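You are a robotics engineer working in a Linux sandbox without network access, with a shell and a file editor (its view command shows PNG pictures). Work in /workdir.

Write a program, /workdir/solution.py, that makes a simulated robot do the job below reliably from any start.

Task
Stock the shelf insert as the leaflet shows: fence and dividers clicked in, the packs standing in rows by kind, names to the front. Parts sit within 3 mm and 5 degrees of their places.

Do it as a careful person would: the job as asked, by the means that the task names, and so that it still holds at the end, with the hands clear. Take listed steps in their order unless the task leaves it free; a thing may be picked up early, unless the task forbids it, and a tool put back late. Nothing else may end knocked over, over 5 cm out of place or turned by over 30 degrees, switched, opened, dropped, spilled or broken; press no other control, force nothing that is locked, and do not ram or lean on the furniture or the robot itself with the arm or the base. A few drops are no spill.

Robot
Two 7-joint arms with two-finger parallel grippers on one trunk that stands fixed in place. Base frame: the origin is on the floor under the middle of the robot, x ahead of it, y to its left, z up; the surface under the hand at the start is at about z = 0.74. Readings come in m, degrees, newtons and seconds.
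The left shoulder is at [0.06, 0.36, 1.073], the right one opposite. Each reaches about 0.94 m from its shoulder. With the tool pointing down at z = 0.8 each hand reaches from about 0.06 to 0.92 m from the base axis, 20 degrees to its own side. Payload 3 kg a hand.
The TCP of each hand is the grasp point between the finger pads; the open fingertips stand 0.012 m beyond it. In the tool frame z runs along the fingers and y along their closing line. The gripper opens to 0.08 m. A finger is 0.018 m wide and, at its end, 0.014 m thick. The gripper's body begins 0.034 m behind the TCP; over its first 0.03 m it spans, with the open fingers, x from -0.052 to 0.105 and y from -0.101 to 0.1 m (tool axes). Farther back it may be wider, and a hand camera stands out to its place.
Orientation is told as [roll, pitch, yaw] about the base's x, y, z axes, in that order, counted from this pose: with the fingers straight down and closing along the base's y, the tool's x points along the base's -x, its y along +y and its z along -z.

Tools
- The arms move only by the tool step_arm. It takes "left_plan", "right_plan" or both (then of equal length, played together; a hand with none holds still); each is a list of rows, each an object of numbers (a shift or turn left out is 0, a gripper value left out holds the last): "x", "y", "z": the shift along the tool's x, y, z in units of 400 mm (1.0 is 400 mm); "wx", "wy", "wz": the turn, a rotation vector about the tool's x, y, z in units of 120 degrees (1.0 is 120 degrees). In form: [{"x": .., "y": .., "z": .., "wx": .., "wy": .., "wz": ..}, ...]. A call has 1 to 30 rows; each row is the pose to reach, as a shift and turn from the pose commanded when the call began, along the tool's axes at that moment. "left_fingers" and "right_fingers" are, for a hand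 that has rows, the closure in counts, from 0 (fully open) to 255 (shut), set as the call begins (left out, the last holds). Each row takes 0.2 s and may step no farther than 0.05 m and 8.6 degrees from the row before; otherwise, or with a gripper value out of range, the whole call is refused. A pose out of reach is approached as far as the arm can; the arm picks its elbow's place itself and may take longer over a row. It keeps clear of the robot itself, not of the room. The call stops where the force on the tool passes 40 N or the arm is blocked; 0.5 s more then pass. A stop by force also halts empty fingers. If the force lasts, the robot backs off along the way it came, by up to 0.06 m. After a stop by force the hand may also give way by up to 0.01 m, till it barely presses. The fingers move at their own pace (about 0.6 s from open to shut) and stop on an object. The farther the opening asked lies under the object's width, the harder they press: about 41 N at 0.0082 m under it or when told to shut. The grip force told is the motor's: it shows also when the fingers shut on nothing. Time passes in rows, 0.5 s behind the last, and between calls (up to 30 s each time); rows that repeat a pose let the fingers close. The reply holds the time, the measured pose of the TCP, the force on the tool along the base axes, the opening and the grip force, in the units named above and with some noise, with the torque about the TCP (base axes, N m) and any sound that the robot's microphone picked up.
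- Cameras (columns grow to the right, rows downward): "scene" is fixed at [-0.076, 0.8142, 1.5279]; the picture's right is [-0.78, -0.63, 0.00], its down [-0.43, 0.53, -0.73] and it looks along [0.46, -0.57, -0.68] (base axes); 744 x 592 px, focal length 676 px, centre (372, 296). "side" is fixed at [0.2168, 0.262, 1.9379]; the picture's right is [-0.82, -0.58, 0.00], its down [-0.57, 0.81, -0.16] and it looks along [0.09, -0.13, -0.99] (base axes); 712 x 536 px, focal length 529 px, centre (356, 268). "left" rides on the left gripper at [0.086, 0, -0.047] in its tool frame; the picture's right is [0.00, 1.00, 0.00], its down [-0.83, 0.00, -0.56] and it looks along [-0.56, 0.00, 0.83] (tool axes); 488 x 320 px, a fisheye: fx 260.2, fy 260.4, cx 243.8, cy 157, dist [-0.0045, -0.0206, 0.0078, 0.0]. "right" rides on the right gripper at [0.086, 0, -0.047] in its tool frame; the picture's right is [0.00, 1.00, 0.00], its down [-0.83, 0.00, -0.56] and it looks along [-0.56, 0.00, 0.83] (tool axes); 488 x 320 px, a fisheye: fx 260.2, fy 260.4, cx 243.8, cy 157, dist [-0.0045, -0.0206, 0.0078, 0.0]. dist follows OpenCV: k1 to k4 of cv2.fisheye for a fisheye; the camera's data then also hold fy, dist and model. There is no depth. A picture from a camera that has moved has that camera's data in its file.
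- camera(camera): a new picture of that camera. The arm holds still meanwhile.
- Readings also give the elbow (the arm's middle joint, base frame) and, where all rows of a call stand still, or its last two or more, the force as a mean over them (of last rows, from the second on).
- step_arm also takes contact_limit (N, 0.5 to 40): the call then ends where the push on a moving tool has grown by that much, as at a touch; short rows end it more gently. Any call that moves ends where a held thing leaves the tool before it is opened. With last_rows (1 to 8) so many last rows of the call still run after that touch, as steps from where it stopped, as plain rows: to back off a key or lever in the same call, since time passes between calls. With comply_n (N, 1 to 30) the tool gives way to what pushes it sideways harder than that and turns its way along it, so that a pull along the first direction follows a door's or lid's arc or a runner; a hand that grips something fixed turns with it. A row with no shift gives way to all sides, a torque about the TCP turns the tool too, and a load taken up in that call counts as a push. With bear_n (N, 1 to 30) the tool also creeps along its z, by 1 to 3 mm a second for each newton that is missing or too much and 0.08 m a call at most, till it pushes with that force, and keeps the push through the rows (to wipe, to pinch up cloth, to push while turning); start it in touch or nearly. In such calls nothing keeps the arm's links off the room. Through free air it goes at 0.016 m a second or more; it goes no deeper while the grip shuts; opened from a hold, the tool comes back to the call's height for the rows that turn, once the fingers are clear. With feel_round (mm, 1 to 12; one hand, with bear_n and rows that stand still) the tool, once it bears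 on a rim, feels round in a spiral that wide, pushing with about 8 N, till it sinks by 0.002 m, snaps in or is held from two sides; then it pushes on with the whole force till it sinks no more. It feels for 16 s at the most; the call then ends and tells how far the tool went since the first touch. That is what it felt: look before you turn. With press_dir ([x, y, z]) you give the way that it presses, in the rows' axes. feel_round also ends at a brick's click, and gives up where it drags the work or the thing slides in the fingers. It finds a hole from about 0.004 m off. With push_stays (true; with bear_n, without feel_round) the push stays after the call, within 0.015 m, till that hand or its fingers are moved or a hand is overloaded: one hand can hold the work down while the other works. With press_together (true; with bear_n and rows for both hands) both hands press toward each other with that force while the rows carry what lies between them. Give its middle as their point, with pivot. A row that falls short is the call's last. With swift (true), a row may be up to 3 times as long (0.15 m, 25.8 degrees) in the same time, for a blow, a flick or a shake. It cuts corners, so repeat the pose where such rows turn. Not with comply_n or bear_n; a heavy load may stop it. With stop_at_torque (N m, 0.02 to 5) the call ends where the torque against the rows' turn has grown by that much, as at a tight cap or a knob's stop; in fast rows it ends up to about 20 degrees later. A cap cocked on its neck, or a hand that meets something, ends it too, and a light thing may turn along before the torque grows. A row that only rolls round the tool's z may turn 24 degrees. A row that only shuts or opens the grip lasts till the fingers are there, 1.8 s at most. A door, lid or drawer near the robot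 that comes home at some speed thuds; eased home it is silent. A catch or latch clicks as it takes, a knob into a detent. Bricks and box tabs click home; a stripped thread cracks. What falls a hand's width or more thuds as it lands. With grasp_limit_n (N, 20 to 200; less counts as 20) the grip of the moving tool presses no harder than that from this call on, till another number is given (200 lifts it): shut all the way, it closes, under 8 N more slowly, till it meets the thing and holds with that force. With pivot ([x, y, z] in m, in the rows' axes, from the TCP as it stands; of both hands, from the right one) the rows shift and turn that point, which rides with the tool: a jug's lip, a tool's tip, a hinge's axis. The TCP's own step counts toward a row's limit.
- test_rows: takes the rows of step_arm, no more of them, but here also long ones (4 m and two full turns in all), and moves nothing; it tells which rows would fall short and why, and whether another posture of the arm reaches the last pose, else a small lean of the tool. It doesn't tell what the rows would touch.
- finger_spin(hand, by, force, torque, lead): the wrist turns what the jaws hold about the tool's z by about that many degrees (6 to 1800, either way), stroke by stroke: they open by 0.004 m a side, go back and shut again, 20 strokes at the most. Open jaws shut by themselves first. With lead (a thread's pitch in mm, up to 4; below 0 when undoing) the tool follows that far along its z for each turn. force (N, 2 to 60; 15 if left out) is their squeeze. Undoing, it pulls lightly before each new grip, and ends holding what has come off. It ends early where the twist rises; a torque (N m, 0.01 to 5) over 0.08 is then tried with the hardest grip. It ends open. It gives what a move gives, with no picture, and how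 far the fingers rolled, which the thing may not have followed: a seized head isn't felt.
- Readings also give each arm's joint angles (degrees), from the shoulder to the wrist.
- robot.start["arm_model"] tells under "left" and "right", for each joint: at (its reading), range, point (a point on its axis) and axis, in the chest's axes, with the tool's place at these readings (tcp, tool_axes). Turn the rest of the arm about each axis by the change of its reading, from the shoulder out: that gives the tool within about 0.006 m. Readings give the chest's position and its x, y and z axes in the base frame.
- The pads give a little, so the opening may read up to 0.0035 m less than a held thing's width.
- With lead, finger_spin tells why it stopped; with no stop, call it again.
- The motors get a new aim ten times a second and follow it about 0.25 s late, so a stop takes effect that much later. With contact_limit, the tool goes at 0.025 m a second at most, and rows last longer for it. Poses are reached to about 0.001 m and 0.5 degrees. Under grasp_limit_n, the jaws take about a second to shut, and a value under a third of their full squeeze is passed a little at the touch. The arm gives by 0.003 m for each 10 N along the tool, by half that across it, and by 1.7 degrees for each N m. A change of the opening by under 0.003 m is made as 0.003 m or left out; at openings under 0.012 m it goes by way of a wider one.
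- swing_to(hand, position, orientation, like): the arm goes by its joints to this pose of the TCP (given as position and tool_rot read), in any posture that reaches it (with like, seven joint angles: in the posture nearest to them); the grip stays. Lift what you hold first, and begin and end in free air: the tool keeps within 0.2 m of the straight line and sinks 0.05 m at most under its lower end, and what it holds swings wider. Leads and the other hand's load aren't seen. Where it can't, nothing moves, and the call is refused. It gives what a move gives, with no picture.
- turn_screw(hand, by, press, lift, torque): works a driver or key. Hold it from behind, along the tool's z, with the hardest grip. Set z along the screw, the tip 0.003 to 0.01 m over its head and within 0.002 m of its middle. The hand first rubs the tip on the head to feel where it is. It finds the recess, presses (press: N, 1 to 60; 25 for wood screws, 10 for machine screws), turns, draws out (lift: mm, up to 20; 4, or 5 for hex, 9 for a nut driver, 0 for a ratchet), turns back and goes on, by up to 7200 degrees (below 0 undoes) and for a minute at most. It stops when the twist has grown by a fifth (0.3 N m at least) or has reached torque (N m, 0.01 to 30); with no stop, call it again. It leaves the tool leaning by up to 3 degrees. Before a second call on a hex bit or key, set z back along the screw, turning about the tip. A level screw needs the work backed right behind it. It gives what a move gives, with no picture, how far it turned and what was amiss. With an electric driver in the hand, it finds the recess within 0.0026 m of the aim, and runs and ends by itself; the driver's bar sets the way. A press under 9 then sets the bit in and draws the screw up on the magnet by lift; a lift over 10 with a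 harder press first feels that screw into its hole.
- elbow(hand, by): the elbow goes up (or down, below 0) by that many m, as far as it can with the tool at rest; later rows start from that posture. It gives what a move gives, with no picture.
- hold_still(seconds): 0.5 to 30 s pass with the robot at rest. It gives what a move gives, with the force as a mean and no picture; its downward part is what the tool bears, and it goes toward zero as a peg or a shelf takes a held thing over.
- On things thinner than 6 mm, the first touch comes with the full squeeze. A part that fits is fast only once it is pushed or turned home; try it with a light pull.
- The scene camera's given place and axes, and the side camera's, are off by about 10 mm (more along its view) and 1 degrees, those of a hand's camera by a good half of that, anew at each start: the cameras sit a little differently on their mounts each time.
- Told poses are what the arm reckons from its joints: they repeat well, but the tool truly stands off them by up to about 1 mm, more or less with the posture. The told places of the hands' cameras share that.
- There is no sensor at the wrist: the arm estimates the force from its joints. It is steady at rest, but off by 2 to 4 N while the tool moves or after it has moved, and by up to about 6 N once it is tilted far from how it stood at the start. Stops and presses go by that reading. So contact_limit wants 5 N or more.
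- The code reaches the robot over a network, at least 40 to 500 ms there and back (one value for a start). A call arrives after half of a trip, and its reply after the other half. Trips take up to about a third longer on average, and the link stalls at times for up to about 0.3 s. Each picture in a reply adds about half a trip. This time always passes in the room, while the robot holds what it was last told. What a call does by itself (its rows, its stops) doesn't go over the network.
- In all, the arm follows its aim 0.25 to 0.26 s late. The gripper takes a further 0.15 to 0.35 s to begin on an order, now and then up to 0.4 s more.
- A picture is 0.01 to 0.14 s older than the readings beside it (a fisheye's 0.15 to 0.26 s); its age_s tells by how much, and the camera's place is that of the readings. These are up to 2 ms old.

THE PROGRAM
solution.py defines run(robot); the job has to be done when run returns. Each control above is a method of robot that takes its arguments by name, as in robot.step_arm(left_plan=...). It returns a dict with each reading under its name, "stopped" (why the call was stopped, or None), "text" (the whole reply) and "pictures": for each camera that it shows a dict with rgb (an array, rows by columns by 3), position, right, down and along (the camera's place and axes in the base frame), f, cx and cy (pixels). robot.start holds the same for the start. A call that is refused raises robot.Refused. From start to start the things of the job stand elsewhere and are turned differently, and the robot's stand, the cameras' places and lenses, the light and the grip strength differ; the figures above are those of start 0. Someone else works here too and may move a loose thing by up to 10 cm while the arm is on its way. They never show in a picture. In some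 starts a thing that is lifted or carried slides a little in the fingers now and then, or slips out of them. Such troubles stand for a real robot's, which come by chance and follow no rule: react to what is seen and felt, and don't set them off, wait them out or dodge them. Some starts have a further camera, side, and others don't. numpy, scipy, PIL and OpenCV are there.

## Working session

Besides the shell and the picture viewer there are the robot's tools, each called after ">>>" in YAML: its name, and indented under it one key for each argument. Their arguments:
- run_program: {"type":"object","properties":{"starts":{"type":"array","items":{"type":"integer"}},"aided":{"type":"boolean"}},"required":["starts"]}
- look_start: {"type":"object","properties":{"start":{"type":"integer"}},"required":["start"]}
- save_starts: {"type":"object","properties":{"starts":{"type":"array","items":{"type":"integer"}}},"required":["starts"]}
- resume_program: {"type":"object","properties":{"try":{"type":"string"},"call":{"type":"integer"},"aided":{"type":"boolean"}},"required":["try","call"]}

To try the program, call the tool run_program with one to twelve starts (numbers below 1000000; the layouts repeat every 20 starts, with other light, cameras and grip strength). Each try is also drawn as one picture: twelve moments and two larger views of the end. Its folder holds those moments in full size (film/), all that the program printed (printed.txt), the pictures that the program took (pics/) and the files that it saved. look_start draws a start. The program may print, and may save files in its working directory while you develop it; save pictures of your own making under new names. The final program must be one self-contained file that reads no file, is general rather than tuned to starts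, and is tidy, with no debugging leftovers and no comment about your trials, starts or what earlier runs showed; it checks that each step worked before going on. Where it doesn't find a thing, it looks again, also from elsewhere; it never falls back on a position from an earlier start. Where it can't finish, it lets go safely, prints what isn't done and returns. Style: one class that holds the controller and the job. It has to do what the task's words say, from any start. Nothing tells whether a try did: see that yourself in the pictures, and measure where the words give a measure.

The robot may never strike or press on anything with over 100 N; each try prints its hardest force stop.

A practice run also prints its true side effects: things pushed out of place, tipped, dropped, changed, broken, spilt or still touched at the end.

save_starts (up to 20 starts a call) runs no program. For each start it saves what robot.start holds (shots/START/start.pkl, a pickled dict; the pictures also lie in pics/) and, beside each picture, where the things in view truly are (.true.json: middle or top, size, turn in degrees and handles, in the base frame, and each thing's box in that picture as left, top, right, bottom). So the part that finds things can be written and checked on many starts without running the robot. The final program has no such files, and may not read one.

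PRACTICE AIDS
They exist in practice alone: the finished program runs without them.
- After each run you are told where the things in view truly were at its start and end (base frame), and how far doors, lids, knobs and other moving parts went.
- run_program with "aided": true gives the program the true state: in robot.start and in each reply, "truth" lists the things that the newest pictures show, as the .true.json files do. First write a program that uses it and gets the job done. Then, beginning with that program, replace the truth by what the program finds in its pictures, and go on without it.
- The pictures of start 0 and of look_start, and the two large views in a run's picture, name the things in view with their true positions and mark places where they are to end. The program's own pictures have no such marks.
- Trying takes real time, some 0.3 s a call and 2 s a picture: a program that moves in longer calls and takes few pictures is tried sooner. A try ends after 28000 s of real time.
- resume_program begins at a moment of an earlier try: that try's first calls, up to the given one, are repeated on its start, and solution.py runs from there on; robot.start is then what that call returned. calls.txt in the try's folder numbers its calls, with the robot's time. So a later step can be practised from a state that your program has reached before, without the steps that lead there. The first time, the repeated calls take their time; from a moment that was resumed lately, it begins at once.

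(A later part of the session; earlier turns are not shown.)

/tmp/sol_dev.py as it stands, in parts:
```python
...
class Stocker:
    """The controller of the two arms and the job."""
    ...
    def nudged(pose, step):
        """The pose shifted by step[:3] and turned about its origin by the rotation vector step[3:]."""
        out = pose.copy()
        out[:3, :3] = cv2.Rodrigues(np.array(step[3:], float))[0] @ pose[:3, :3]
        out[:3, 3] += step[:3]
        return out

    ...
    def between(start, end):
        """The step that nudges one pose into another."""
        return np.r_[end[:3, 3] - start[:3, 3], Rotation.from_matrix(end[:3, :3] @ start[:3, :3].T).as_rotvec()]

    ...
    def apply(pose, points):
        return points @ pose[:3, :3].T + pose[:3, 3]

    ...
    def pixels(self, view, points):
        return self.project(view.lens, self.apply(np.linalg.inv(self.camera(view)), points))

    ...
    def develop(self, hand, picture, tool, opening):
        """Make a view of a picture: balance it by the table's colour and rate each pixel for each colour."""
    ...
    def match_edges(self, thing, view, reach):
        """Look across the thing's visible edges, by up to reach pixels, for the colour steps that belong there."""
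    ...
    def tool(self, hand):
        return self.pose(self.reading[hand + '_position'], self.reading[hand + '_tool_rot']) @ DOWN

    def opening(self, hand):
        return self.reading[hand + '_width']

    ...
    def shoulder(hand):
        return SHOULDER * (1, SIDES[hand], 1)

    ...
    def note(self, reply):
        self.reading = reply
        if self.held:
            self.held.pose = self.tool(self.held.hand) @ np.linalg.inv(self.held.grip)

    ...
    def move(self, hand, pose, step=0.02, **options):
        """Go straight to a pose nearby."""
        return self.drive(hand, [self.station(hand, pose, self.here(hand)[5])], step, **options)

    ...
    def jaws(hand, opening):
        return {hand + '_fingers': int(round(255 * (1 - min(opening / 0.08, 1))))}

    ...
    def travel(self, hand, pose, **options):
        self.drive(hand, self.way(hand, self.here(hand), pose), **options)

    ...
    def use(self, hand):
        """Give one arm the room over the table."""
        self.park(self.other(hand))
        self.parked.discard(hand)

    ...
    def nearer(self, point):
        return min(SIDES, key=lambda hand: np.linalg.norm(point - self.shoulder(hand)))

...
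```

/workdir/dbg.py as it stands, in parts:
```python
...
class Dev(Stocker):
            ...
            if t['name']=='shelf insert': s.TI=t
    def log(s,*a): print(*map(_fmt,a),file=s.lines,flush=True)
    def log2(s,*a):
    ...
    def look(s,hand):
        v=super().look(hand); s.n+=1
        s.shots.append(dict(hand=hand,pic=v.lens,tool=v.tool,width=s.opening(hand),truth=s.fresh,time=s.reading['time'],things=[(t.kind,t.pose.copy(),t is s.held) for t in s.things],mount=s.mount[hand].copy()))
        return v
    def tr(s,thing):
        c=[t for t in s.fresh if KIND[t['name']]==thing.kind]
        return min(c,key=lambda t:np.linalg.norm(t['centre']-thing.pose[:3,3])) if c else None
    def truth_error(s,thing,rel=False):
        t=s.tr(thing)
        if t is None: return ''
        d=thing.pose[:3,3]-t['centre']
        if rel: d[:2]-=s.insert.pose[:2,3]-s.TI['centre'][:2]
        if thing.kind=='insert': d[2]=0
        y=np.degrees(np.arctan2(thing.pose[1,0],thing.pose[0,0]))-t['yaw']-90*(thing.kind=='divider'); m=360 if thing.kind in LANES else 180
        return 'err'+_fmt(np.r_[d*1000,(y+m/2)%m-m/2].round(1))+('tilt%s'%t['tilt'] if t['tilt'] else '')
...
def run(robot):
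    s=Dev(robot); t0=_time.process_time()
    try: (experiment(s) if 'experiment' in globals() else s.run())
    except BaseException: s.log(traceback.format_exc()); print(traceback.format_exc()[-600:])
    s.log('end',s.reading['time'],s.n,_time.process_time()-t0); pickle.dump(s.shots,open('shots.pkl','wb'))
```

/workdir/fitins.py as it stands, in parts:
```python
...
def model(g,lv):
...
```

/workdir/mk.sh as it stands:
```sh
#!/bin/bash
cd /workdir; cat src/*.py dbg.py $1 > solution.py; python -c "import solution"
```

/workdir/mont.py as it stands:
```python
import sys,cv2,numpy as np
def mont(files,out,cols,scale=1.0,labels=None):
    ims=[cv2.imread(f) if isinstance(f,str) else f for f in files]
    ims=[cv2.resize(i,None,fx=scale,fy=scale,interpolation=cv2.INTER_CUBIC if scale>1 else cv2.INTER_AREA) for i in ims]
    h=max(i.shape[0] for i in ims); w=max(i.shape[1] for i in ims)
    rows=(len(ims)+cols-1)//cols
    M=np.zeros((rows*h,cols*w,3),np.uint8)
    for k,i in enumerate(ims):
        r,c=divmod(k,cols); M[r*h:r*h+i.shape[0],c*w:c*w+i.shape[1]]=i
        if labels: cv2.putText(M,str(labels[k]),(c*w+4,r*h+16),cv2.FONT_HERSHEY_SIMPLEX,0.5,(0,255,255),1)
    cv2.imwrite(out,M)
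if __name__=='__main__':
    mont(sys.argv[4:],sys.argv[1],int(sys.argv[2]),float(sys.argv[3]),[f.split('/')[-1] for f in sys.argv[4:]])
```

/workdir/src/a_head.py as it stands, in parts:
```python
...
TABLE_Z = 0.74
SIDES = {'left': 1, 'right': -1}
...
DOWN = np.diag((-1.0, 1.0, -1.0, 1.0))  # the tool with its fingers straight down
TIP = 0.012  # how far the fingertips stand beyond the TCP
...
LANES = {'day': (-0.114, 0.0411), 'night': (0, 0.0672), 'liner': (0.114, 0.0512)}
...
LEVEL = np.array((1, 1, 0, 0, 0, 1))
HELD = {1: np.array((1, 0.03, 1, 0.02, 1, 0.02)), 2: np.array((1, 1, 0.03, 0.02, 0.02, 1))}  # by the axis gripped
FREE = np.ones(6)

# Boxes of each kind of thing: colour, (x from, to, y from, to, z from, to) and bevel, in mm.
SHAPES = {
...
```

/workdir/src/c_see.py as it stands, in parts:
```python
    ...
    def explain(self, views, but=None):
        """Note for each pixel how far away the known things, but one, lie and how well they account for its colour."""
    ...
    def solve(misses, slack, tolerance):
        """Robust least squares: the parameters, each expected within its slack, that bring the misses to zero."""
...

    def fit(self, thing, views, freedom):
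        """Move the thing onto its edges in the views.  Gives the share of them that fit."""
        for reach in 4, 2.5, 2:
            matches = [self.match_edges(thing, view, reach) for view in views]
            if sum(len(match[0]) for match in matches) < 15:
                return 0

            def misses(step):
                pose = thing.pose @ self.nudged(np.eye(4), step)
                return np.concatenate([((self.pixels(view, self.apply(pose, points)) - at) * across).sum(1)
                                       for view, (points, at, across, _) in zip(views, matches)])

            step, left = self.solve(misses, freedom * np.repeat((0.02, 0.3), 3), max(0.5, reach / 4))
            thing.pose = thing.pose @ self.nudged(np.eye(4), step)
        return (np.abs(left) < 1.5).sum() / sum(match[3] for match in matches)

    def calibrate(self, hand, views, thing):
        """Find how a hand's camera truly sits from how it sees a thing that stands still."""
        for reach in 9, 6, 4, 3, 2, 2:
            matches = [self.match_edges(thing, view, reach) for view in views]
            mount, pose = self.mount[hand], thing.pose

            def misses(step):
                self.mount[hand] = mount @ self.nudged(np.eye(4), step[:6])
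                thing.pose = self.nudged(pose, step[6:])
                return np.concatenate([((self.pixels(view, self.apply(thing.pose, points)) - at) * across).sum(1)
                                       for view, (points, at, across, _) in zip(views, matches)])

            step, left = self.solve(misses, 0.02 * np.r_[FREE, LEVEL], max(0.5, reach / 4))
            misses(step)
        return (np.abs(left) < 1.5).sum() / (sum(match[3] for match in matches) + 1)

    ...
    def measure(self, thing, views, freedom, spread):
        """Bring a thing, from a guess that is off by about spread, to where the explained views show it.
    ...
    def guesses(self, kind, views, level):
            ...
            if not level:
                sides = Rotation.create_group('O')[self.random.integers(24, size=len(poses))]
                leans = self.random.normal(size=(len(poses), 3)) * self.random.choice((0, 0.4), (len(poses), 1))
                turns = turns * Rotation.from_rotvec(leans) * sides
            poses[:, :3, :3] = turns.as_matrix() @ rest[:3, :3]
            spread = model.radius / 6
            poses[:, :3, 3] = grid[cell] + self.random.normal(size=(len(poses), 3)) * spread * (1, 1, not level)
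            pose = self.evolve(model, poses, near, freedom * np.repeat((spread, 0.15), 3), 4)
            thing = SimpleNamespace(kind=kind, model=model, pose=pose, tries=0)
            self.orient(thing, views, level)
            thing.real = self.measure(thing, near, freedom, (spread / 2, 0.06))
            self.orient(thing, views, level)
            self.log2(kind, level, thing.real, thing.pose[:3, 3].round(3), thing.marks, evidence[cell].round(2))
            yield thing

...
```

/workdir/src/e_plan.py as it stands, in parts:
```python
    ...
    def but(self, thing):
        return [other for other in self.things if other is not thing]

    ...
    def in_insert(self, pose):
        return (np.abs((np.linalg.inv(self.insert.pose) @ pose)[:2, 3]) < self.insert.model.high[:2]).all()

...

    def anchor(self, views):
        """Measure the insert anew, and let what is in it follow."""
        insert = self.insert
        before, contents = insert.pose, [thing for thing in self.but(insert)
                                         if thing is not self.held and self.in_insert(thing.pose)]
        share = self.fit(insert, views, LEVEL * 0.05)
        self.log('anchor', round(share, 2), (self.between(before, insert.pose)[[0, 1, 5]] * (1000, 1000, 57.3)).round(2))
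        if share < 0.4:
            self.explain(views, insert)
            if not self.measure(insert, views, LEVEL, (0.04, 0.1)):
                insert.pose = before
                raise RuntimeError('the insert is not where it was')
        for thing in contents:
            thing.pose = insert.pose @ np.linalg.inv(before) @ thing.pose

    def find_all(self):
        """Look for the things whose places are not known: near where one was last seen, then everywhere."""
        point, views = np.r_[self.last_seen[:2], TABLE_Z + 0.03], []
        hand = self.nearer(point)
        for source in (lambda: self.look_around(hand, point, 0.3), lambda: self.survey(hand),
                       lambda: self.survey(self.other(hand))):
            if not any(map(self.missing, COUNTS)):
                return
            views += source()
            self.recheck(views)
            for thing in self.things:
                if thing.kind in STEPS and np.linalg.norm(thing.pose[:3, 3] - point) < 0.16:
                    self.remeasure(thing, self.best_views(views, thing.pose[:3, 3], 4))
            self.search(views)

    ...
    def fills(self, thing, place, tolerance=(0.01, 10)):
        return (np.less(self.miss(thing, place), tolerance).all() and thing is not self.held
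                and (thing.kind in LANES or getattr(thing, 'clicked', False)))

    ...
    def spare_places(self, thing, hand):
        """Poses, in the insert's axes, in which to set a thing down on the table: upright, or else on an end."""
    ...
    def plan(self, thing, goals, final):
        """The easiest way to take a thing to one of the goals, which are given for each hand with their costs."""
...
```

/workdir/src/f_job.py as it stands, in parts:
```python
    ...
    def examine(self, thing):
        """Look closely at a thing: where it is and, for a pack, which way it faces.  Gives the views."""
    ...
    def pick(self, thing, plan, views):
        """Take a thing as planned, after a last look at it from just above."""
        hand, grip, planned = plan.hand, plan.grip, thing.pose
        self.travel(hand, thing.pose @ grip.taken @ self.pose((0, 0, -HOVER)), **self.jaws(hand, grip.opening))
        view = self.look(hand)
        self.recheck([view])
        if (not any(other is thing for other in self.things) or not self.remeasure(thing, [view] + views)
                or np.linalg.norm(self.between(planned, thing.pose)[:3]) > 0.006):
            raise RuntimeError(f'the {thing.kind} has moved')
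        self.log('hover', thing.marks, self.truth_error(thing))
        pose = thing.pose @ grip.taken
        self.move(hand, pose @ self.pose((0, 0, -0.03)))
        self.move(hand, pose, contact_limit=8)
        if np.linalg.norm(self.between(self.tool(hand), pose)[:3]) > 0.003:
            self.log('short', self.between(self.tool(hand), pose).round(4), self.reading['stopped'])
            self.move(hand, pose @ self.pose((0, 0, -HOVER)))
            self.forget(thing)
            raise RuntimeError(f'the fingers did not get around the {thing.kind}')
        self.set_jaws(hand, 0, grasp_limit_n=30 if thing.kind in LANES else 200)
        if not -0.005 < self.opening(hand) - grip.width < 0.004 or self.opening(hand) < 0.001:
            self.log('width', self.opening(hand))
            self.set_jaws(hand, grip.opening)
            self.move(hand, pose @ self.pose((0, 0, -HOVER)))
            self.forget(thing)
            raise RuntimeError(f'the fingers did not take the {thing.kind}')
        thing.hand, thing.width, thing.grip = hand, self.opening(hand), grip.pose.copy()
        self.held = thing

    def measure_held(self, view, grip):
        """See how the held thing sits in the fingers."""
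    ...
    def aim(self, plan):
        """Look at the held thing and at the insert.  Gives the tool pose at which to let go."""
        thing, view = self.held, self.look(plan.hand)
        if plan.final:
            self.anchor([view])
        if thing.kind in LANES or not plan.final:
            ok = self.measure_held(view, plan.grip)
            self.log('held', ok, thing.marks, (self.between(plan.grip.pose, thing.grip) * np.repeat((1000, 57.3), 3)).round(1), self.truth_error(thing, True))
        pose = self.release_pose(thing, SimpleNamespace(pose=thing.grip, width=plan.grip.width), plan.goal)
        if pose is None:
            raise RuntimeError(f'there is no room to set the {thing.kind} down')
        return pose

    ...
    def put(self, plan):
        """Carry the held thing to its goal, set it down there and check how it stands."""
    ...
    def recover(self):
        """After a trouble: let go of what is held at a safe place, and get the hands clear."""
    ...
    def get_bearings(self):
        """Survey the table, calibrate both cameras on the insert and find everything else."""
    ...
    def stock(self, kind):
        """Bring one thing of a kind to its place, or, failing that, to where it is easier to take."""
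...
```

```bash
cd /workdir; cat runs/012_start7/log.txt | cut -c1-150 | tail -n +91 | grep -v "^anchor\|^hover\|^examine" | head -50; cat > rp.py <<'E'
from dev import *
from mont import mont
class R0:
    start={}
def load(run):
    s=Stocker(R0()); s.log=s.log2=lambda *a:None; s.table=np.array([[.25,-.7],[1,.7]]); S=pickle.load(open(f'runs/{run}/shots.pkl','rb'))
    for h in M.SIDES:
        x=[x for x in S if x['hand']==h]; s.develop(h,x[0]['pic'],x[0]['tool'],.08); s.mount[h]=x[-1]['mount']
    return s,S
def at(s,S,i,truth=False):
    x=S[i]; v=s.develop(x['hand'],x['pic'],x['tool'],x['width']); s.held=None
    s.things=[NS(kind=k,model=s.models[k],pose=p.copy(),held=h,tries=0) for k,p,h in x['things']]
    for t in s.things:
        if t.held: s.held=t; t.hand=x['hand']; t.grip=np.linalg.inv(t.pose)@x['tool']
    return v
def wire(s,v,things,sc=2,reach=3):
    im=cv2.resize(v.rgb.clip(0,255).astype('u1')[...,::-1],None,fx=sc,fy=sc,interpolation=cv2.INTER_CUBIC)
    for t in things:
        P,a,ac,n=s.match_edges(t,v,reach)
        for q,r in zip(s.pixels(v,s.apply(t.pose,P)),a):
            cv2.circle(im,tuple(np.int32((q+.5)*sc)),1,(0,255,0),-1); cv2.line(im,tuple(np.int32((q+.5)*sc)),tuple(np.int32((r+.5)*sc)),(0,0,255),1)
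    return im
if __name__=='__main__':
    s,S=load(sys.argv[1]); ims=[]; idx=[int(a) for a in sys.argv[2:]]
    for i in idx: v=at(s,S,i); ims.append(wire(s,v,s.things,1.5))
    mont(ims,'v/m.png',2,labels=idx)
E
python - <<'E'
from rp import *
s,S=load('012_start7'); print([(i,[k for k,p,h in x['things'] if h][0]) for i,x in enumerate(S) if any(h for k,p,h in x['things'])])
E
```

```text
held True (0.56 0.87 0.43 0.42 0.95) [0.2 0.2 -0.1 0 0.2 0] err[-0.9 0.7 0.1 -1]
held True (0.43 0.88 0.44 0.41 0.88) [-1.8 0.6 1.2 -0 1.3 -0] err[-0.6 -1.8 -0.7 -0.9]
PUT day (0.54 0.93 0.59 0.33 1.27) [0.0024 1.46] err[-1.2 0.4 0.5 0.5] TRUE[0.5 2 -0.5 -89 0]
== night [0.347 -0.214 0.78] 422.9
plan left -0.1 0 1 [0 0 0.041] [0 0 -1] [0.383 0.05 0.835] [0 0 -1]
held True (0.7 0.78 0.36 0.43 0.52) [-1.7 -0 2.6 -0 -3 0] err[-0.6 -1.9 -2.6 -0.1]tilt1
held True (0.55 0.71 0.33 0.37 0.55) [-2 0.4 3.2 -0.2 -4.4 -0] err[-0.3 -1.3 -2.7 0.6]tilt3
PUT night (0.76 0.79 0.41 0.37 0.78) [0.0008 0.6997] err[-1.1 -0.2 0.5 0.7] TRUE[0.9 1 -0.5 -90 0]
== night [0.36 -0.4 0.78] 462.3
plan right 1.12 4 1 [-0.009 0 0.041] [-0.2 0.06 -0.98] [0.45 0.059 0.848] [-0 -0.21 -0.98]
held False (0.46 0.66 0.18 0.41 0.37) [0 0 0 0 0 0] err[0.1 -0.8 0.1 0.2]tilt1
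held True (0.56 0.71 0.5 0.44 0.6) [1.2 0.5 2.3 -0.1 1.5 -0] err[-0.4 -0.2 -2.4 0.1]tilt1
PUT night (0.7 0.78 0.38 0.33 0.76) [0.0125 0.7699] err[-0.2 5.5 0.5 1.2] TRUE[0.7 7 -0.5 -92 0]
== night [0.323 0.445 0.78] 501.6
no plan True 10 0
plan left -0.17 0 1 [-0.022 0 0.025] [0 0 -1] [0.318 -0.226 0.805] [0 0 -1]
held True (0.79 0.86 0.4 0.29 0.67) [-3.6 -0.1 -0.9 0 -5.4 0] err[1.5 -1.9 0.1 0.1]
held True (0.73 0.85 0.36 0.32 0.73) [-7.1 -0.1 7.2 0 -9 0] err[1.7 -3.3 -9.8 0.1]tilt5
PUT night (0.78 0.85 0.44 0.34 0.68) [0.0014 3.258] err[1 -1.5 0.5 0.7] TRUE[-2.3 0.9 -0.5 -64 0]
== night [0.327 -0.246 0.78] 541.5
no plan True 36 0
plan left -1.12 1 1 [0 0 0.025] [0 0 -1] [0.329 -0.246 0.805] [0 0 -1]
held False (0.37 0.8 0.25 0.37 0.44) [0 0 0 0 0 0] err[-0.3 0.5 0.3 0]
held False (0.6 0.81 0 0.34 0.34) [0 0 0 0 0 0] err[0.2 -0 0.4 -0.4]
PUT night (0.64 0.86 0.42 0.4 0.71) [0.0009 0.1794] err[-0.2 -0.6 0.5 0.2] TRUE[-0.3 -0.1 -0.5 -150 0]
== night [0.45 0.063 0.794] 590.2
no plan True 36 0
no plan False 15648 0
TROUBLE RuntimeError: there is no way to take the night 595.4 pic 101
== night [0.328 -0.246 0.78] 595.4
plan left -0.25 0 1 [0 0 0.041] [0 -0 -1] [0.517 0.05 0.847] [0 0 -1]
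held False (0.72 0.79 0.18 0.42 0.5) [0 0 0 0 0 0] err[-0 -0.2 0.2 -0.1]tilt1
TROUBLE RuntimeError: the insert is not where it was 633.3 pic 105
STILL HELD
Traceback (most recent call last):
  File "solution.py", line 1214, in run
    self.stock(kind)
    ~~~~~~~~~~^^^^^^
  File "solution.py", line 1203, in stock
    self.put(plan)
    ~~~~~~~~^^^^^^
  File "solution.py", line 1131, in put
    self.move(hand, self.aim(plan), 0.002, contact_limit=8)
                    ~~~~~~~~^^^^^^
  File "solution.py", line 1088, in aim
    self.anchor([view])
    ~~~~~~~~~~~^^^^^^^^
  File "solution.py", line 869, in anchor
    raise RuntimeError('the insert is not where it was')
RuntimeError: the insert is not where it was
[(33, 'fence'), (40, 'fence'), (41, 'fence'), (46, 'divider'), (47, 'divider'), (52, 'divider'), (53, 'divider'), (57, 'day'), (58, 'day'), (62, 'day'), (63, 'day'), (67, 'day'), (68, 'day'), (72, 'day'), (73, 'day'), (77, 'day'), (78, 'day'), (82, 'night'), (83, 'night'), (87, 'night'), (88, 'night'), (92, 'night'), (93, 'night'), (97, 'night'), (98, 'night'), (103, 'night'), (104, 'night')]
```

```bash
cd /workdir; python rp.py 012_start7 62 63 73 88 98 104
```

```text
(no output)
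```

View /workdir/v/m.png

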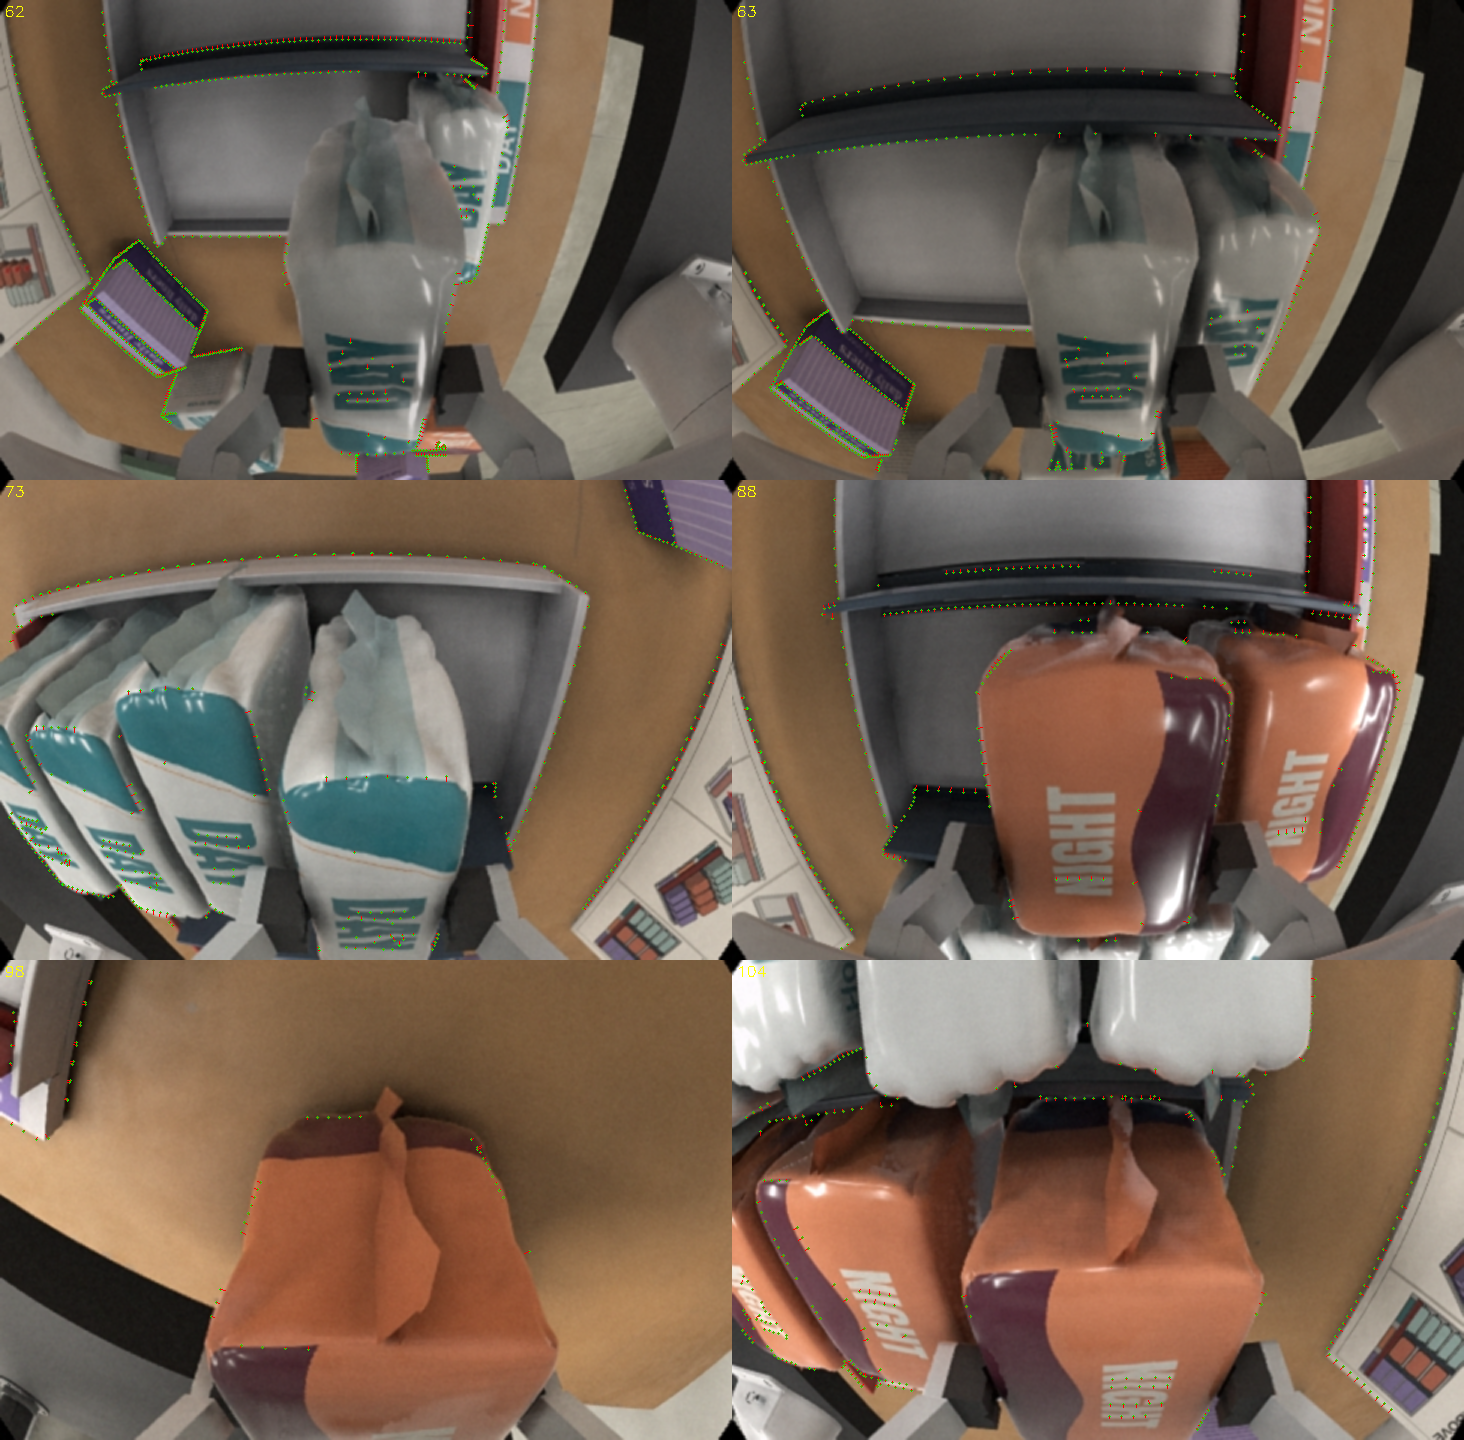

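```bash
cd /workdir; for r in runs/008_*; do echo $r; grep -A3 "^  w " $r/printed.txt | grep -B1 -A2 INHAND | grep -v "^--" | awk '/^  w /{w=$0; n=0; next} /INHAND/{print "   ",$0}' | head -8; grep -n "LOST\|MOVED" $r/printed.txt | cut -c1-170 | head -6; done
```

```text
runs/008_start1
5:  MOVED 19.3 small day pack [0.506, 0.27, 0.781] -15.0 -> [0.505, 0.269, 0.779] -15.0 0
8:  MOVED 34.1 small night pack [0.483, 0.362, 0.782] 176.0 -> [0.485, 0.362, 0.779] 175.0 0
11:  MOVED 50.0 small day pack [0.693, 0.358, 0.781] -179.0 -> [0.694, 0.357, 0.779] -179.0 0
14:  MOVED 67.9 slim liner carton [0.413, 0.519, 0.776] -38.0 -> [0.413, 0.519, 0.774] -38.0 0
18:  MOVED 87.4 small day pack [0.542, 0.49, 0.781] -26.0 -> [0.541, 0.49, 0.779] -27.0 0
21:  MOVED 105.0 small night pack [0.491, -0.286, 0.782] 5.0 -> [0.491, -0.289, 0.779] 5.0 0
runs/008_start12
5:  MOVED 20.2 slim liner carton [0.482, 0.247, 0.776] 150.0 -> [0.482, 0.247, 0.774] 150.0 0
8:  MOVED 35.7 small day pack [0.61, 0.288, 0.782] 167.0 -> [0.61, 0.288, 0.779] 167.0 0
11:  MOVED 51.8 slim liner carton [0.489, 0.372, 0.777] 60.0 -> [0.489, 0.372, 0.774] 60.0 0
14:  MOVED 68.1 small day pack [0.621, 0.411, 0.782] 21.0 -> [0.625, 0.413, 0.779] 21.0 0
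20:  MOVED 78.5 small day pack [0.519, -0.43, 0.779] -11.0 -> [0.525, -0.472, 0.758] -12.0 89
21:  MOVED 78.5 small night pack [0.452, -0.536, 0.779] 140.0 -> [0.448, -0.542, 0.779] 140.0 0
runs/008_start2
5:  MOVED 16.7 slim liner carton [0.621, 0.296, 0.776] -6.0 -> [0.62, 0.296, 0.774] -6.0 0
8:  MOVED 30.4 small day pack [0.576, 0.376, 0.782] -174.0 -> [0.576, 0.376, 0.779] -174.0 0
11:  MOVED 47.0 small day pack [0.489, 0.47, 0.783] -25.0 -> [0.489, 0.47, 0.779] -25.0 0
14:  MOVED 62.3 small day pack [0.459, -0.289, 0.782] 5.0 -> [0.459, -0.29, 0.779] 6.0 0
17:  MOVED 79.1 slim liner carton [0.335, -0.565, 0.776] 9.0 -> [0.335, -0.565, 0.774] 9.0 0
20:  MOVED 93.8 small day pack [0.542, -0.367, 0.781] 22.0 -> [0.543, -0.366, 0.779] 22.0 0
runs/008_start3
5:  MOVED 18.0 small day pack [0.409, 0.335, 0.782] -172.0 -> [0.409, 0.335, 0.779] -172.0 0
11:  MOVED 54.3 small day pack [0.528, 0.41, 0.782] -83.0 -> [0.527, 0.411, 0.779] -83.0 0
13:  MOVED 59.8 small night pack [0.369, 0.457, 0.779] -162.0 -> [0.303, 0.42, 0.779] -161.0 0
15:  MOVED 74.0 slim liner carton [0.355, 0.585, 0.776] -129.0 -> [0.355, 0.585, 0.774] -129.0 0
21:LOST {'name': 'small day pack', 'centre': [0.611, 0.525, 0.779], 'size': [0.097, 0.035, 0.079], 'yaw': -20.0, 'tilt': 0, 'foot_top_z': [0.74, 0.819]}
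24:  MOVED 102.2 small night pack [0.385, -0.239, 0.783] 4.0 -> [0.385, -0.239, 0.779] 4.0 0
runs/008_start4
5:  MOVED 17.8 small day pack [0.444, 0.226, 0.782] -6.0 -> [0.444, 0.226, 0.779] -6.0 0
8:  MOVED 32.8 small night pack [0.446, 0.319, 0.782] -176.0 -> [0.447, 0.319, 0.779] -176.0 0
11:  MOVED 47.9 small day pack [0.589, 0.229, 0.782] 167.0 -> [0.59, 0.229, 0.779] 167.0 0
14:  MOVED 65.6 slim liner carton [0.612, 0.503, 0.777] -46.0 -> [0.612, 0.503, 0.774] -46.0 0
17:  MOVED 82.1 small day pack [0.659, 0.344, 0.781] 23.0 -> [0.657, 0.345, 0.779] 24.0 0
20:  MOVED 99.5 small night pack [0.439, -0.332, 0.781] 5.0 -> [0.439, -0.332, 0.779] 5.0 0
runs/008_start5
5:  MOVED 16.9 small day pack [0.394, 0.328, 0.782] 13.0 -> [0.394, 0.328, 0.779] 13.0 0
8:  MOVED 32.4 slim liner carton [0.647, 0.318, 0.776] -103.0 -> [0.646, 0.318, 0.774] -103.0 0
11:  MOVED 47.9 small day pack [0.507, 0.408, 0.782] -174.0 -> [0.508, 0.409, 0.779] -175.0 0
17:  MOVED 80.4 small day pack [0.501, -0.245, 0.782] -156.0 -> [0.502, -0.247, 0.779] -154.0 0
22:  MOVED 113.8 small day pack [0.59, -0.33, 0.781] 0.0 -> [0.59, -0.33, 0.779] 0.0 0
25:  MOVED 128.0 slim liner carton [0.685, -0.195, 0.776] -24.0 -> [0.685, -0.195, 0.774] -25.0 0
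```

```bash
cd /workdir; python - <<'E'
p='src/c_see.py'; s=open(p).read()
a=s.index("    def fit("); b=s.index("    def calibrate(")
s=s[:a]+'''    def fit(self, thing, views, freedom, riders=()):
        """Move the thing, and any that are fixed to it, onto their edges in the views.  Gives the share that fit."""
        group = [(part, np.linalg.inv(thing.pose) @ part.pose) for part in (thing, *riders)]
        for reach in 4, 2.5, 2:
            matches = [(view, seat, *self.match_edges(part, view, reach)) for view in views for part, seat in group]
            if sum(len(match[2]) for match in matches) < 15:
                return 0

            def misses(step):
                pose = thing.pose @ self.nudged(np.eye(4), step)
                return np.concatenate([((self.pixels(view, self.apply(pose @ seat, points)) - at) * across).sum(1)
                                       for view, seat, points, at, across, _ in matches])

            step, left = self.solve(misses, freedom * np.repeat((0.02, 0.3), 3), max(0.5, reach / 4))
            pose = thing.pose @ self.nudged(np.eye(4), step)
            for part, seat in group:
                part.pose = pose @ seat
        return (np.abs(left) < 1.5).sum() / sum(match[-1] for match in matches)

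'''+s[b:]
s=s.replace("pose=pose, tries=0)","pose=pose, tries=0, clicked=False)")
open(p,'w').write(s)
p='src/e_plan.py'; s=open(p).read()
a=s.index("    def anchor("); b=s.index("    def find_all(")
s=s[:a]+'''    def anchor(self, views):
        """Measure the insert anew, and let what is in it follow."""
        insert = self.insert
        contents = [(thing, np.linalg.inv(insert.pose) @ thing.pose) for thing in self.but(insert)
                    if thing is not self.held and self.in_insert(thing.pose)]
        before = insert.pose
        share = self.fit(insert, views, STEADY, [thing for thing, _ in contents if thing.clicked])
        self.log('anchor', round(share, 2), (self.between(before, insert.pose)[[0, 1, 5]] * (1000, 1000, 57.3)).round(2), self.truth_error(insert))
        if share < 0.4:
            self.explain(views, insert)
            if not self.measure(insert, views, LEVEL, (0.04, 0.1)):
                insert.pose = before
        for thing, seat in contents:
            thing.pose = insert.pose @ seat

'''+s[b:]
s=s.replace("getattr(thing, 'clicked', False)","thing.clicked")
open(p,'w').write(s)
p='src/a_head.py'; s=open(p).read()
s=s.replace("FREE = np.ones(6)\n","FREE = np.ones(6)\nSTEADY = np.array((0.05, 0.05, 0, 0, 0, 0.008))\n")
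open(p,'w').write(s)
p='src/f_job.py'; s=open(p).read()
s=s.replace("""        if thing.kind in LANES or not plan.final:
            ok = self.measure_held(view, plan.grip)
            self.log('held', ok, thing.marks, (self.between(plan.grip.pose, thing.grip) * np.repeat((1000, 57.3), 3)).round(1), self.truth_error(thing, True))
""","""        self.log('held', self.truth_error(thing, True))
""")
s=s.replace("            self.move(hand, self.aim(plan), 0.002, contact_limit=8)\n","            self.move(hand, pose, 0.002, contact_limit=8)\n            self.look(hand)\n")
s=s.replace("""        self.held = thing
""","""        self.held = thing
        self.look(hand)
""")
open(p,'w').write(s)
s=open('dbg.py').read()
s=s.replace("""    def log(s,*a):""","""    def note(s,rep):
        super().note(rep); t=s.held and s.tr(s.held)
        if not t: s.rel=None; return
        T=s.tool(s.held.hand); rel=np.r_[T[:3,:3].T@(t['centre']-T[:3,3])*1000]
        if np.linalg.norm(t['centre']-s.held.pose[:3,3])>.05: return
        if getattr(s,'rel',None) is None: s.rel=rel
        if np.abs(rel-s.rel).max()>2.2: s.log('SLIDE',s.held.kind,(rel-s.rel).round(1),t['tilt'],rep['time'],'z',round(T[2,3],3),'w',s.opening(s.held.hand),'pic',s.n); s.rel=rel
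    def log(s,*a):""")
s=s.replace("s=Dev(robot);","s=Dev(robot); import os; s.log(os.getcwd());")
open('dbg.py','w').write(s)
E
cat > xa.py <<'E'
def goals_for(s,t,turns):
    out={}
    for h in SIDES:
        spots=np.unique(np.round([(s.insert.pose@p)[:2,3] for p,c in s.spare_places(t,h)],4),axis=0); out[h]=[]
        for spot,turn,yaw in product(spots,turns,range(0,360,30)):
            P=s.pose((*spot,0),(*turn,yaw)); P[2,3]=TABLE_Z-s.apply(P,t.model.corners)[:,2].min(); out[h].append((np.linalg.inv(s.insert.pose)@P,0))
    return out
def exp_drag(s):
    for kind in LANES:
        s.stock(kind); t=[t for t in s.things if t.kind==kind and s.in_insert(t.pose)][0]; h=s.nearer(t.pose[:3,3]); s.use(h)
        for f,(dx,dy,dw) in product((5,9),((.006,0,0),(-.006,0,0),(0,.005,0),(0,-.005,0),(0,0,6),(0,0,-6))):
            a=s.tr(t) ; 
            if a is None: s.look(h); a=s.tr(t)
            t.pose=s.pose((*a['centre'][:2],t.pose[2,3]),(0,0,a['yaw']))
            yaw=0 if h=='left' else 180
            top=t.pose@s.pose((0,0,t.model.high[2]+TIP),(0,0,yaw+90))@DOWN
            if abs(s.tool(h)[2,3]-top[2,3])>.03 or np.linalg.norm(s.tool(h)[:2,3]-top[:2,3])>.03: s.travel(h,top@s.pose((0,0,-.02)),**s.jaws(h,.03))
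            s.move(h,top@s.pose((0,0,-.004))); s.move(h,top@s.pose((0,0,.008)),.002,contact_limit=f)
            z=s.tool(h)[2,3]-top[2,3]; F=s.reading[h+'_force']
            s.move(h,s.nudged(s.tool(h),(*t.pose[:3,:2]@(dx,dy),0,0,np.radians(dw))),.002); F2=s.reading[h+'_force']; m=s.tr(t)
            s.move(h,s.nudged(s.tool(h),(0,0,.015,0,0,0))); s.look(h); b=s.tr(t)
            s.log('DRAG',kind,f,(dx,dy,dw),'z',round(z*1000,1),F,F2,'midtilt',m and m['tilt'],'moved',(t.pose[:3,:3].T@np.subtract(b['centre'],a['centre'])*1000).round(1),b['yaw']-a['yaw'],b['tilt'],s.TI['centre'])
def exp_turn(s,kinds):
    for kind in kinds:
        t=min([t for t in s.things if t.kind==kind],key=lambda t:abs(np.linalg.norm((t.pose[:3,3]-s.shoulder(s.nearer(t.pose[:3,3])))[:2])-.52))
        for turns in([(0,90),(0,-90)],[(90,0),(-90,0)],[(0,90),(0,-90)],[(0,0)]):
            s.log('=====',kind,turns[0],s.reading['time'],'pic',s.n)
            try:
                views=s.examine(t); plan=s.plan(t,goals_for(s,t,turns),False)
                if not plan: break
                s.pick(t,plan,[v for v in views if v.hand==plan.hand]); s.log('w',t.width); s.put(plan)
                if not any(t is o for o in s.things): raise RuntimeError('lost')
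            except RuntimeError:
                s.recover(); s.find_all(); break
def experiment(s):
    s.get_bearings(); y=s.insert.pose[1,3]; x=s.insert.pose[0,3]
    if abs(y)<.02 and x>.52: exp_drag(s)
    elif y<-.02: exp_turn(s,('day','liner'))
    else: exp_turn(s,('night','divider'))
E
./mk.sh xa.py
```

```text
(no output)
```

>>> run_program:
  starts: [1,4,11]
  aided: true

```text
start 1: the program ran to its end; ended at 460 s after 323 calls; force stops 0; side effects: none; picture: runs/013_start1/film.png
truly, at the start (base frame, m): small day pack middle [0.506, 0.269, 0.779], turned -16.0 degrees; slim liner carton middle [0.793, 0.225, 0.774], turned 110.0 degrees; small night pack middle [0.483, 0.361, 0.779], turned 175.0 degrees; small day pack middle [0.693, 0.357, 0.779], turned -179.0 degrees; slim liner carton middle [0.413, 0.519, 0.774], turned -38.0 degrees; small day pack middle [0.541, 0.49, 0.779], turned -27.0 degrees; small night pack middle [0.492, -0.286, 0.779], turned 5.0 degrees; small day pack middle [0.611, -0.293, 0.779], turned -174.0 degrees; slim liner carton middle [0.461, -0.365, 0.774], turned -179.0 degrees; small day pack middle [0.582, -0.383, 0.779], turned -167.0 degrees; small night pack middle [0.506, -0.476, 0.779], turned -145.0 degrees; slim liner carton middle [0.735, -0.267, 0.774], turned -44.0 degrees; front fence middle [0.707, -0.002, 0.758], turned -82.0 degrees; lane divider middle [0.487, 0.205, 0.766], turned -92.0 degrees; lane divider middle [0.533, -0.212, 0.766], turned -96.0 degrees; shelf insert middle [0.534, 0.0, 0.761], turned -90.0 degrees
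truly, at the end (base frame, m): small day pack middle [0.506, 0.269, 0.779], turned -16.0 degrees; slim liner carton middle [0.471, -0.115, 0.788], turned -89.0 degrees; small night pack middle [0.483, 0.0, 0.793], turned -89.0 degrees; small day pack middle [0.693, 0.357, 0.779], turned -179.0 degrees; slim liner carton middle [0.413, 0.519, 0.774], turned -38.0 degrees; small day pack middle [0.541, 0.49, 0.779], turned -27.0 degrees; small night pack middle [0.492, -0.286, 0.779], turned 5.0 degrees; small day pack middle [0.467, 0.114, 0.793], turned -88.0 degrees; slim liner carton middle [0.461, -0.365, 0.774], turned -179.0 degrees; small day pack middle [0.582, -0.383, 0.779], turned -167.0 degrees; small night pack middle [0.506, -0.476, 0.779], turned -145.0 degrees; slim liner carton middle [0.735, -0.267, 0.774], turned -44.0 degrees; front fence middle [0.707, -0.002, 0.758], turned -82.0 degrees; lane divider middle [0.487, 0.205, 0.766], turned -92.0 degrees; lane divider middle [0.533, -0.212, 0.766], turned -96.0 degrees; shelf insert middle [0.535, 0.0, 0.761], turned -90.0 degrees

start 4: the program ran to its end; ended at 234 s after 154 calls; force stops 0; side effects: small liner is still touched; picture: runs/013_start4/film.png
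truly, at the start (base frame, m): small day pack middle [0.444, 0.226, 0.779], turned -6.0 degrees; slim liner carton middle [0.834, 0.152, 0.774], turned -163.0 degrees; small night pack middle [0.446, 0.319, 0.779], turned -176.0 degrees; small day pack middle [0.589, 0.229, 0.779], turned 167.0 degrees; slim liner carton middle [0.611, 0.503, 0.774], turned -46.0 degrees; small day pack middle [0.658, 0.344, 0.779], turned 23.0 degrees; small night pack middle [0.439, -0.332, 0.779], turned 5.0 degrees; small day pack middle [0.582, -0.337, 0.779], turned 25.0 degrees; slim liner carton middle [0.424, -0.42, 0.774], turned 165.0 degrees; small day pack middle [0.619, -0.459, 0.779], turned 1.0 degrees; small night pack middle [0.461, -0.539, 0.779], turned 51.0 degrees; slim liner carton middle [0.615, -0.565, 0.774], turned 143.0 degrees; front fence middle [0.709, -0.006, 0.758], turned -89.0 degrees; lane divider middle [0.571, 0.167, 0.766], turned -96.0 degrees; lane divider middle [0.518, -0.263, 0.766], turned -89.0 degrees; shelf insert middle [0.534, -0.05, 0.761], turned -90.0 degrees
truly, at the end (base frame, m): small day pack middle [0.444, 0.226, 0.779], turned -6.0 degrees; slim liner carton middle [0.834, 0.152, 0.774], turned -163.0 degrees; small night pack middle [0.446, 0.319, 0.779], turned -176.0 degrees; small day pack middle [0.589, 0.229, 0.779], turned 167.0 degrees; slim liner carton middle [0.563, 0.498, 0.908], turned 16.0 degrees; small day pack middle [0.658, 0.344, 0.779], turned 23.0 degrees; small night pack middle [0.439, -0.332, 0.779], turned 5.0 degrees; small day pack middle [0.423, -0.64, 0.757], turned 71.0 degrees; slim liner carton middle [0.424, -0.42, 0.774], turned 165.0 degrees; small day pack middle [0.619, -0.459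, 0.779], turned 1.0 degrees; small night pack middle [0.462, -0.534, 0.779], turned 51.0 degrees; slim liner carton middle [0.615, -0.565, 0.774], turned 143.0 degrees; front fence middle [0.709, -0.006, 0.758], turned -89.0 degrees; lane divider middle [0.571, 0.167, 0.766], turned -96.0 degrees; lane divider middle [0.518, -0.263, 0.766], turned -89.0 degrees
] or stations, 0.03)
    ~~~~~~~~~~^^^^^^^^^^^^^^^^^^^^^^^^^^^^^^^^^^^^^^^
  File "solution.py", line 683, in drive
    self.note(self.robot.step_arm(**self.rows(hand, poses[first:first + 30]), **options))
              ~~~~~~~~~~~~~~~~~~~^^^^^^^^^^^^^^^^^^^^^^^^^^^^^^^^^^^^^^^^^^^^^^^^^^^^^^^
  File "solution.py", line 1243, in g
    rep=f(**k)
           ~~~~~~~~~~~~^^
Refused: row 1 steps farther than a row can; nothing moved

start 11: the program ran to its end; ended at 211 s after 126 calls; force stops 0; side effects: small night is still touched; picture: runs/013_start11/film.png
truly, at the start (base frame, m): small day pack middle [0.381, 0.305, 0.779], turned -2.0 degrees; slim liner carton middle [0.654, 0.254, 0.774], turned -83.0 degrees; small night pack middle [0.407, 0.392, 0.779], turned 169.0 degrees; small day pack middle [0.549, 0.357, 0.779], turned 178.0 degrees; slim liner carton middle [0.505, 0.554, 0.774], turned -19.0 degrees; small day pack middle [0.654, 0.455, 0.779], turned -23.0 degrees; small night pack middle [0.377, -0.298, 0.779], turned 1.0 degrees; small day pack middle [0.536, -0.283, 0.779], turned 161.0 degrees; slim liner carton middle [0.503, -0.366, 0.774], turned -179.0 degrees; small day pack middle [0.692, -0.375, 0.779], turned 5.0 degrees; small night pack middle [0.454, -0.495, 0.779], turned -143.0 degrees; slim liner carton middle [0.792, -0.246, 0.774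], turned -22.0 degrees; front fence middle [0.659, -0.001, 0.758], turned -93.0 degrees; lane divider middle [0.453, 0.212, 0.766], turned -82.0 degrees; lane divider middle [0.492, -0.213, 0.766], turned -97.0 degrees; shelf insert middle [0.484, 0.0, 0.761], turned -90.0 degrees
truly, at the end (base frame, m): small day pack middle [0.381, 0.305, 0.779], turned -2.0 degrees; slim liner carton middle [0.654, 0.254, 0.774], turned -83.0 degrees; small night pack middle [0.407, 0.392, 0.779], turned 169.0 degrees; small day pack middle [0.549, 0.357, 0.779], turned 178.0 degrees; slim liner carton middle [0.505, 0.554, 0.774], turned -19.0 degrees; small day pack middle [0.654, 0.455, 0.779], turned -23.0 degrees; small night pack middle [0.377, -0.298, 0.779], turned 1.0 degrees; small day pack middle [0.536, -0.283, 0.779], turned 161.0 degrees; slim liner carton middle [0.503, -0.366, 0.774], turned -179.0 degrees; small day pack middle [0.692, -0.375, 0.779], turned 5.0 degrees; small night pack middle [0.513, -0.613, 0.808], turned 120.0 degrees; slim liner carton middle [0.792, -0.246, 0.774], turned -22.0 degrees; front fence middle [0.659, -0.001, 0.758], turned -93.0 degrees; lane divider middle [0.453, 0.212, 0.766], turned -82.0 degrees; lane divider middle [0.492, -0.213, 0.766], turned -97.0 degrees
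       ~~~~~~~~~~^^^
  File "solution.py", line 1331, in experiment
    else: exp_turn(s,('night','divider'))
          ~~~~~~~~^^^^^^^^^^^^^^^^^^^^^^^
  File "solution.py", line 1326, in exp_turn
    s.recover(); s.find_all(); break
    ~~~~~~~~~^^
  File "solution.py", line 1287, in recover
    s.log('TROUBLE',traceback.format_exc().strip().split('\n')[-1],s.reading['time'],'pic',s.n); super().recover()
                                                                                                 ~~~~~~~~~~~~~~~^^
  File "solution.py", line 1154, in recover
    raise SystemExit
SystemExit
```

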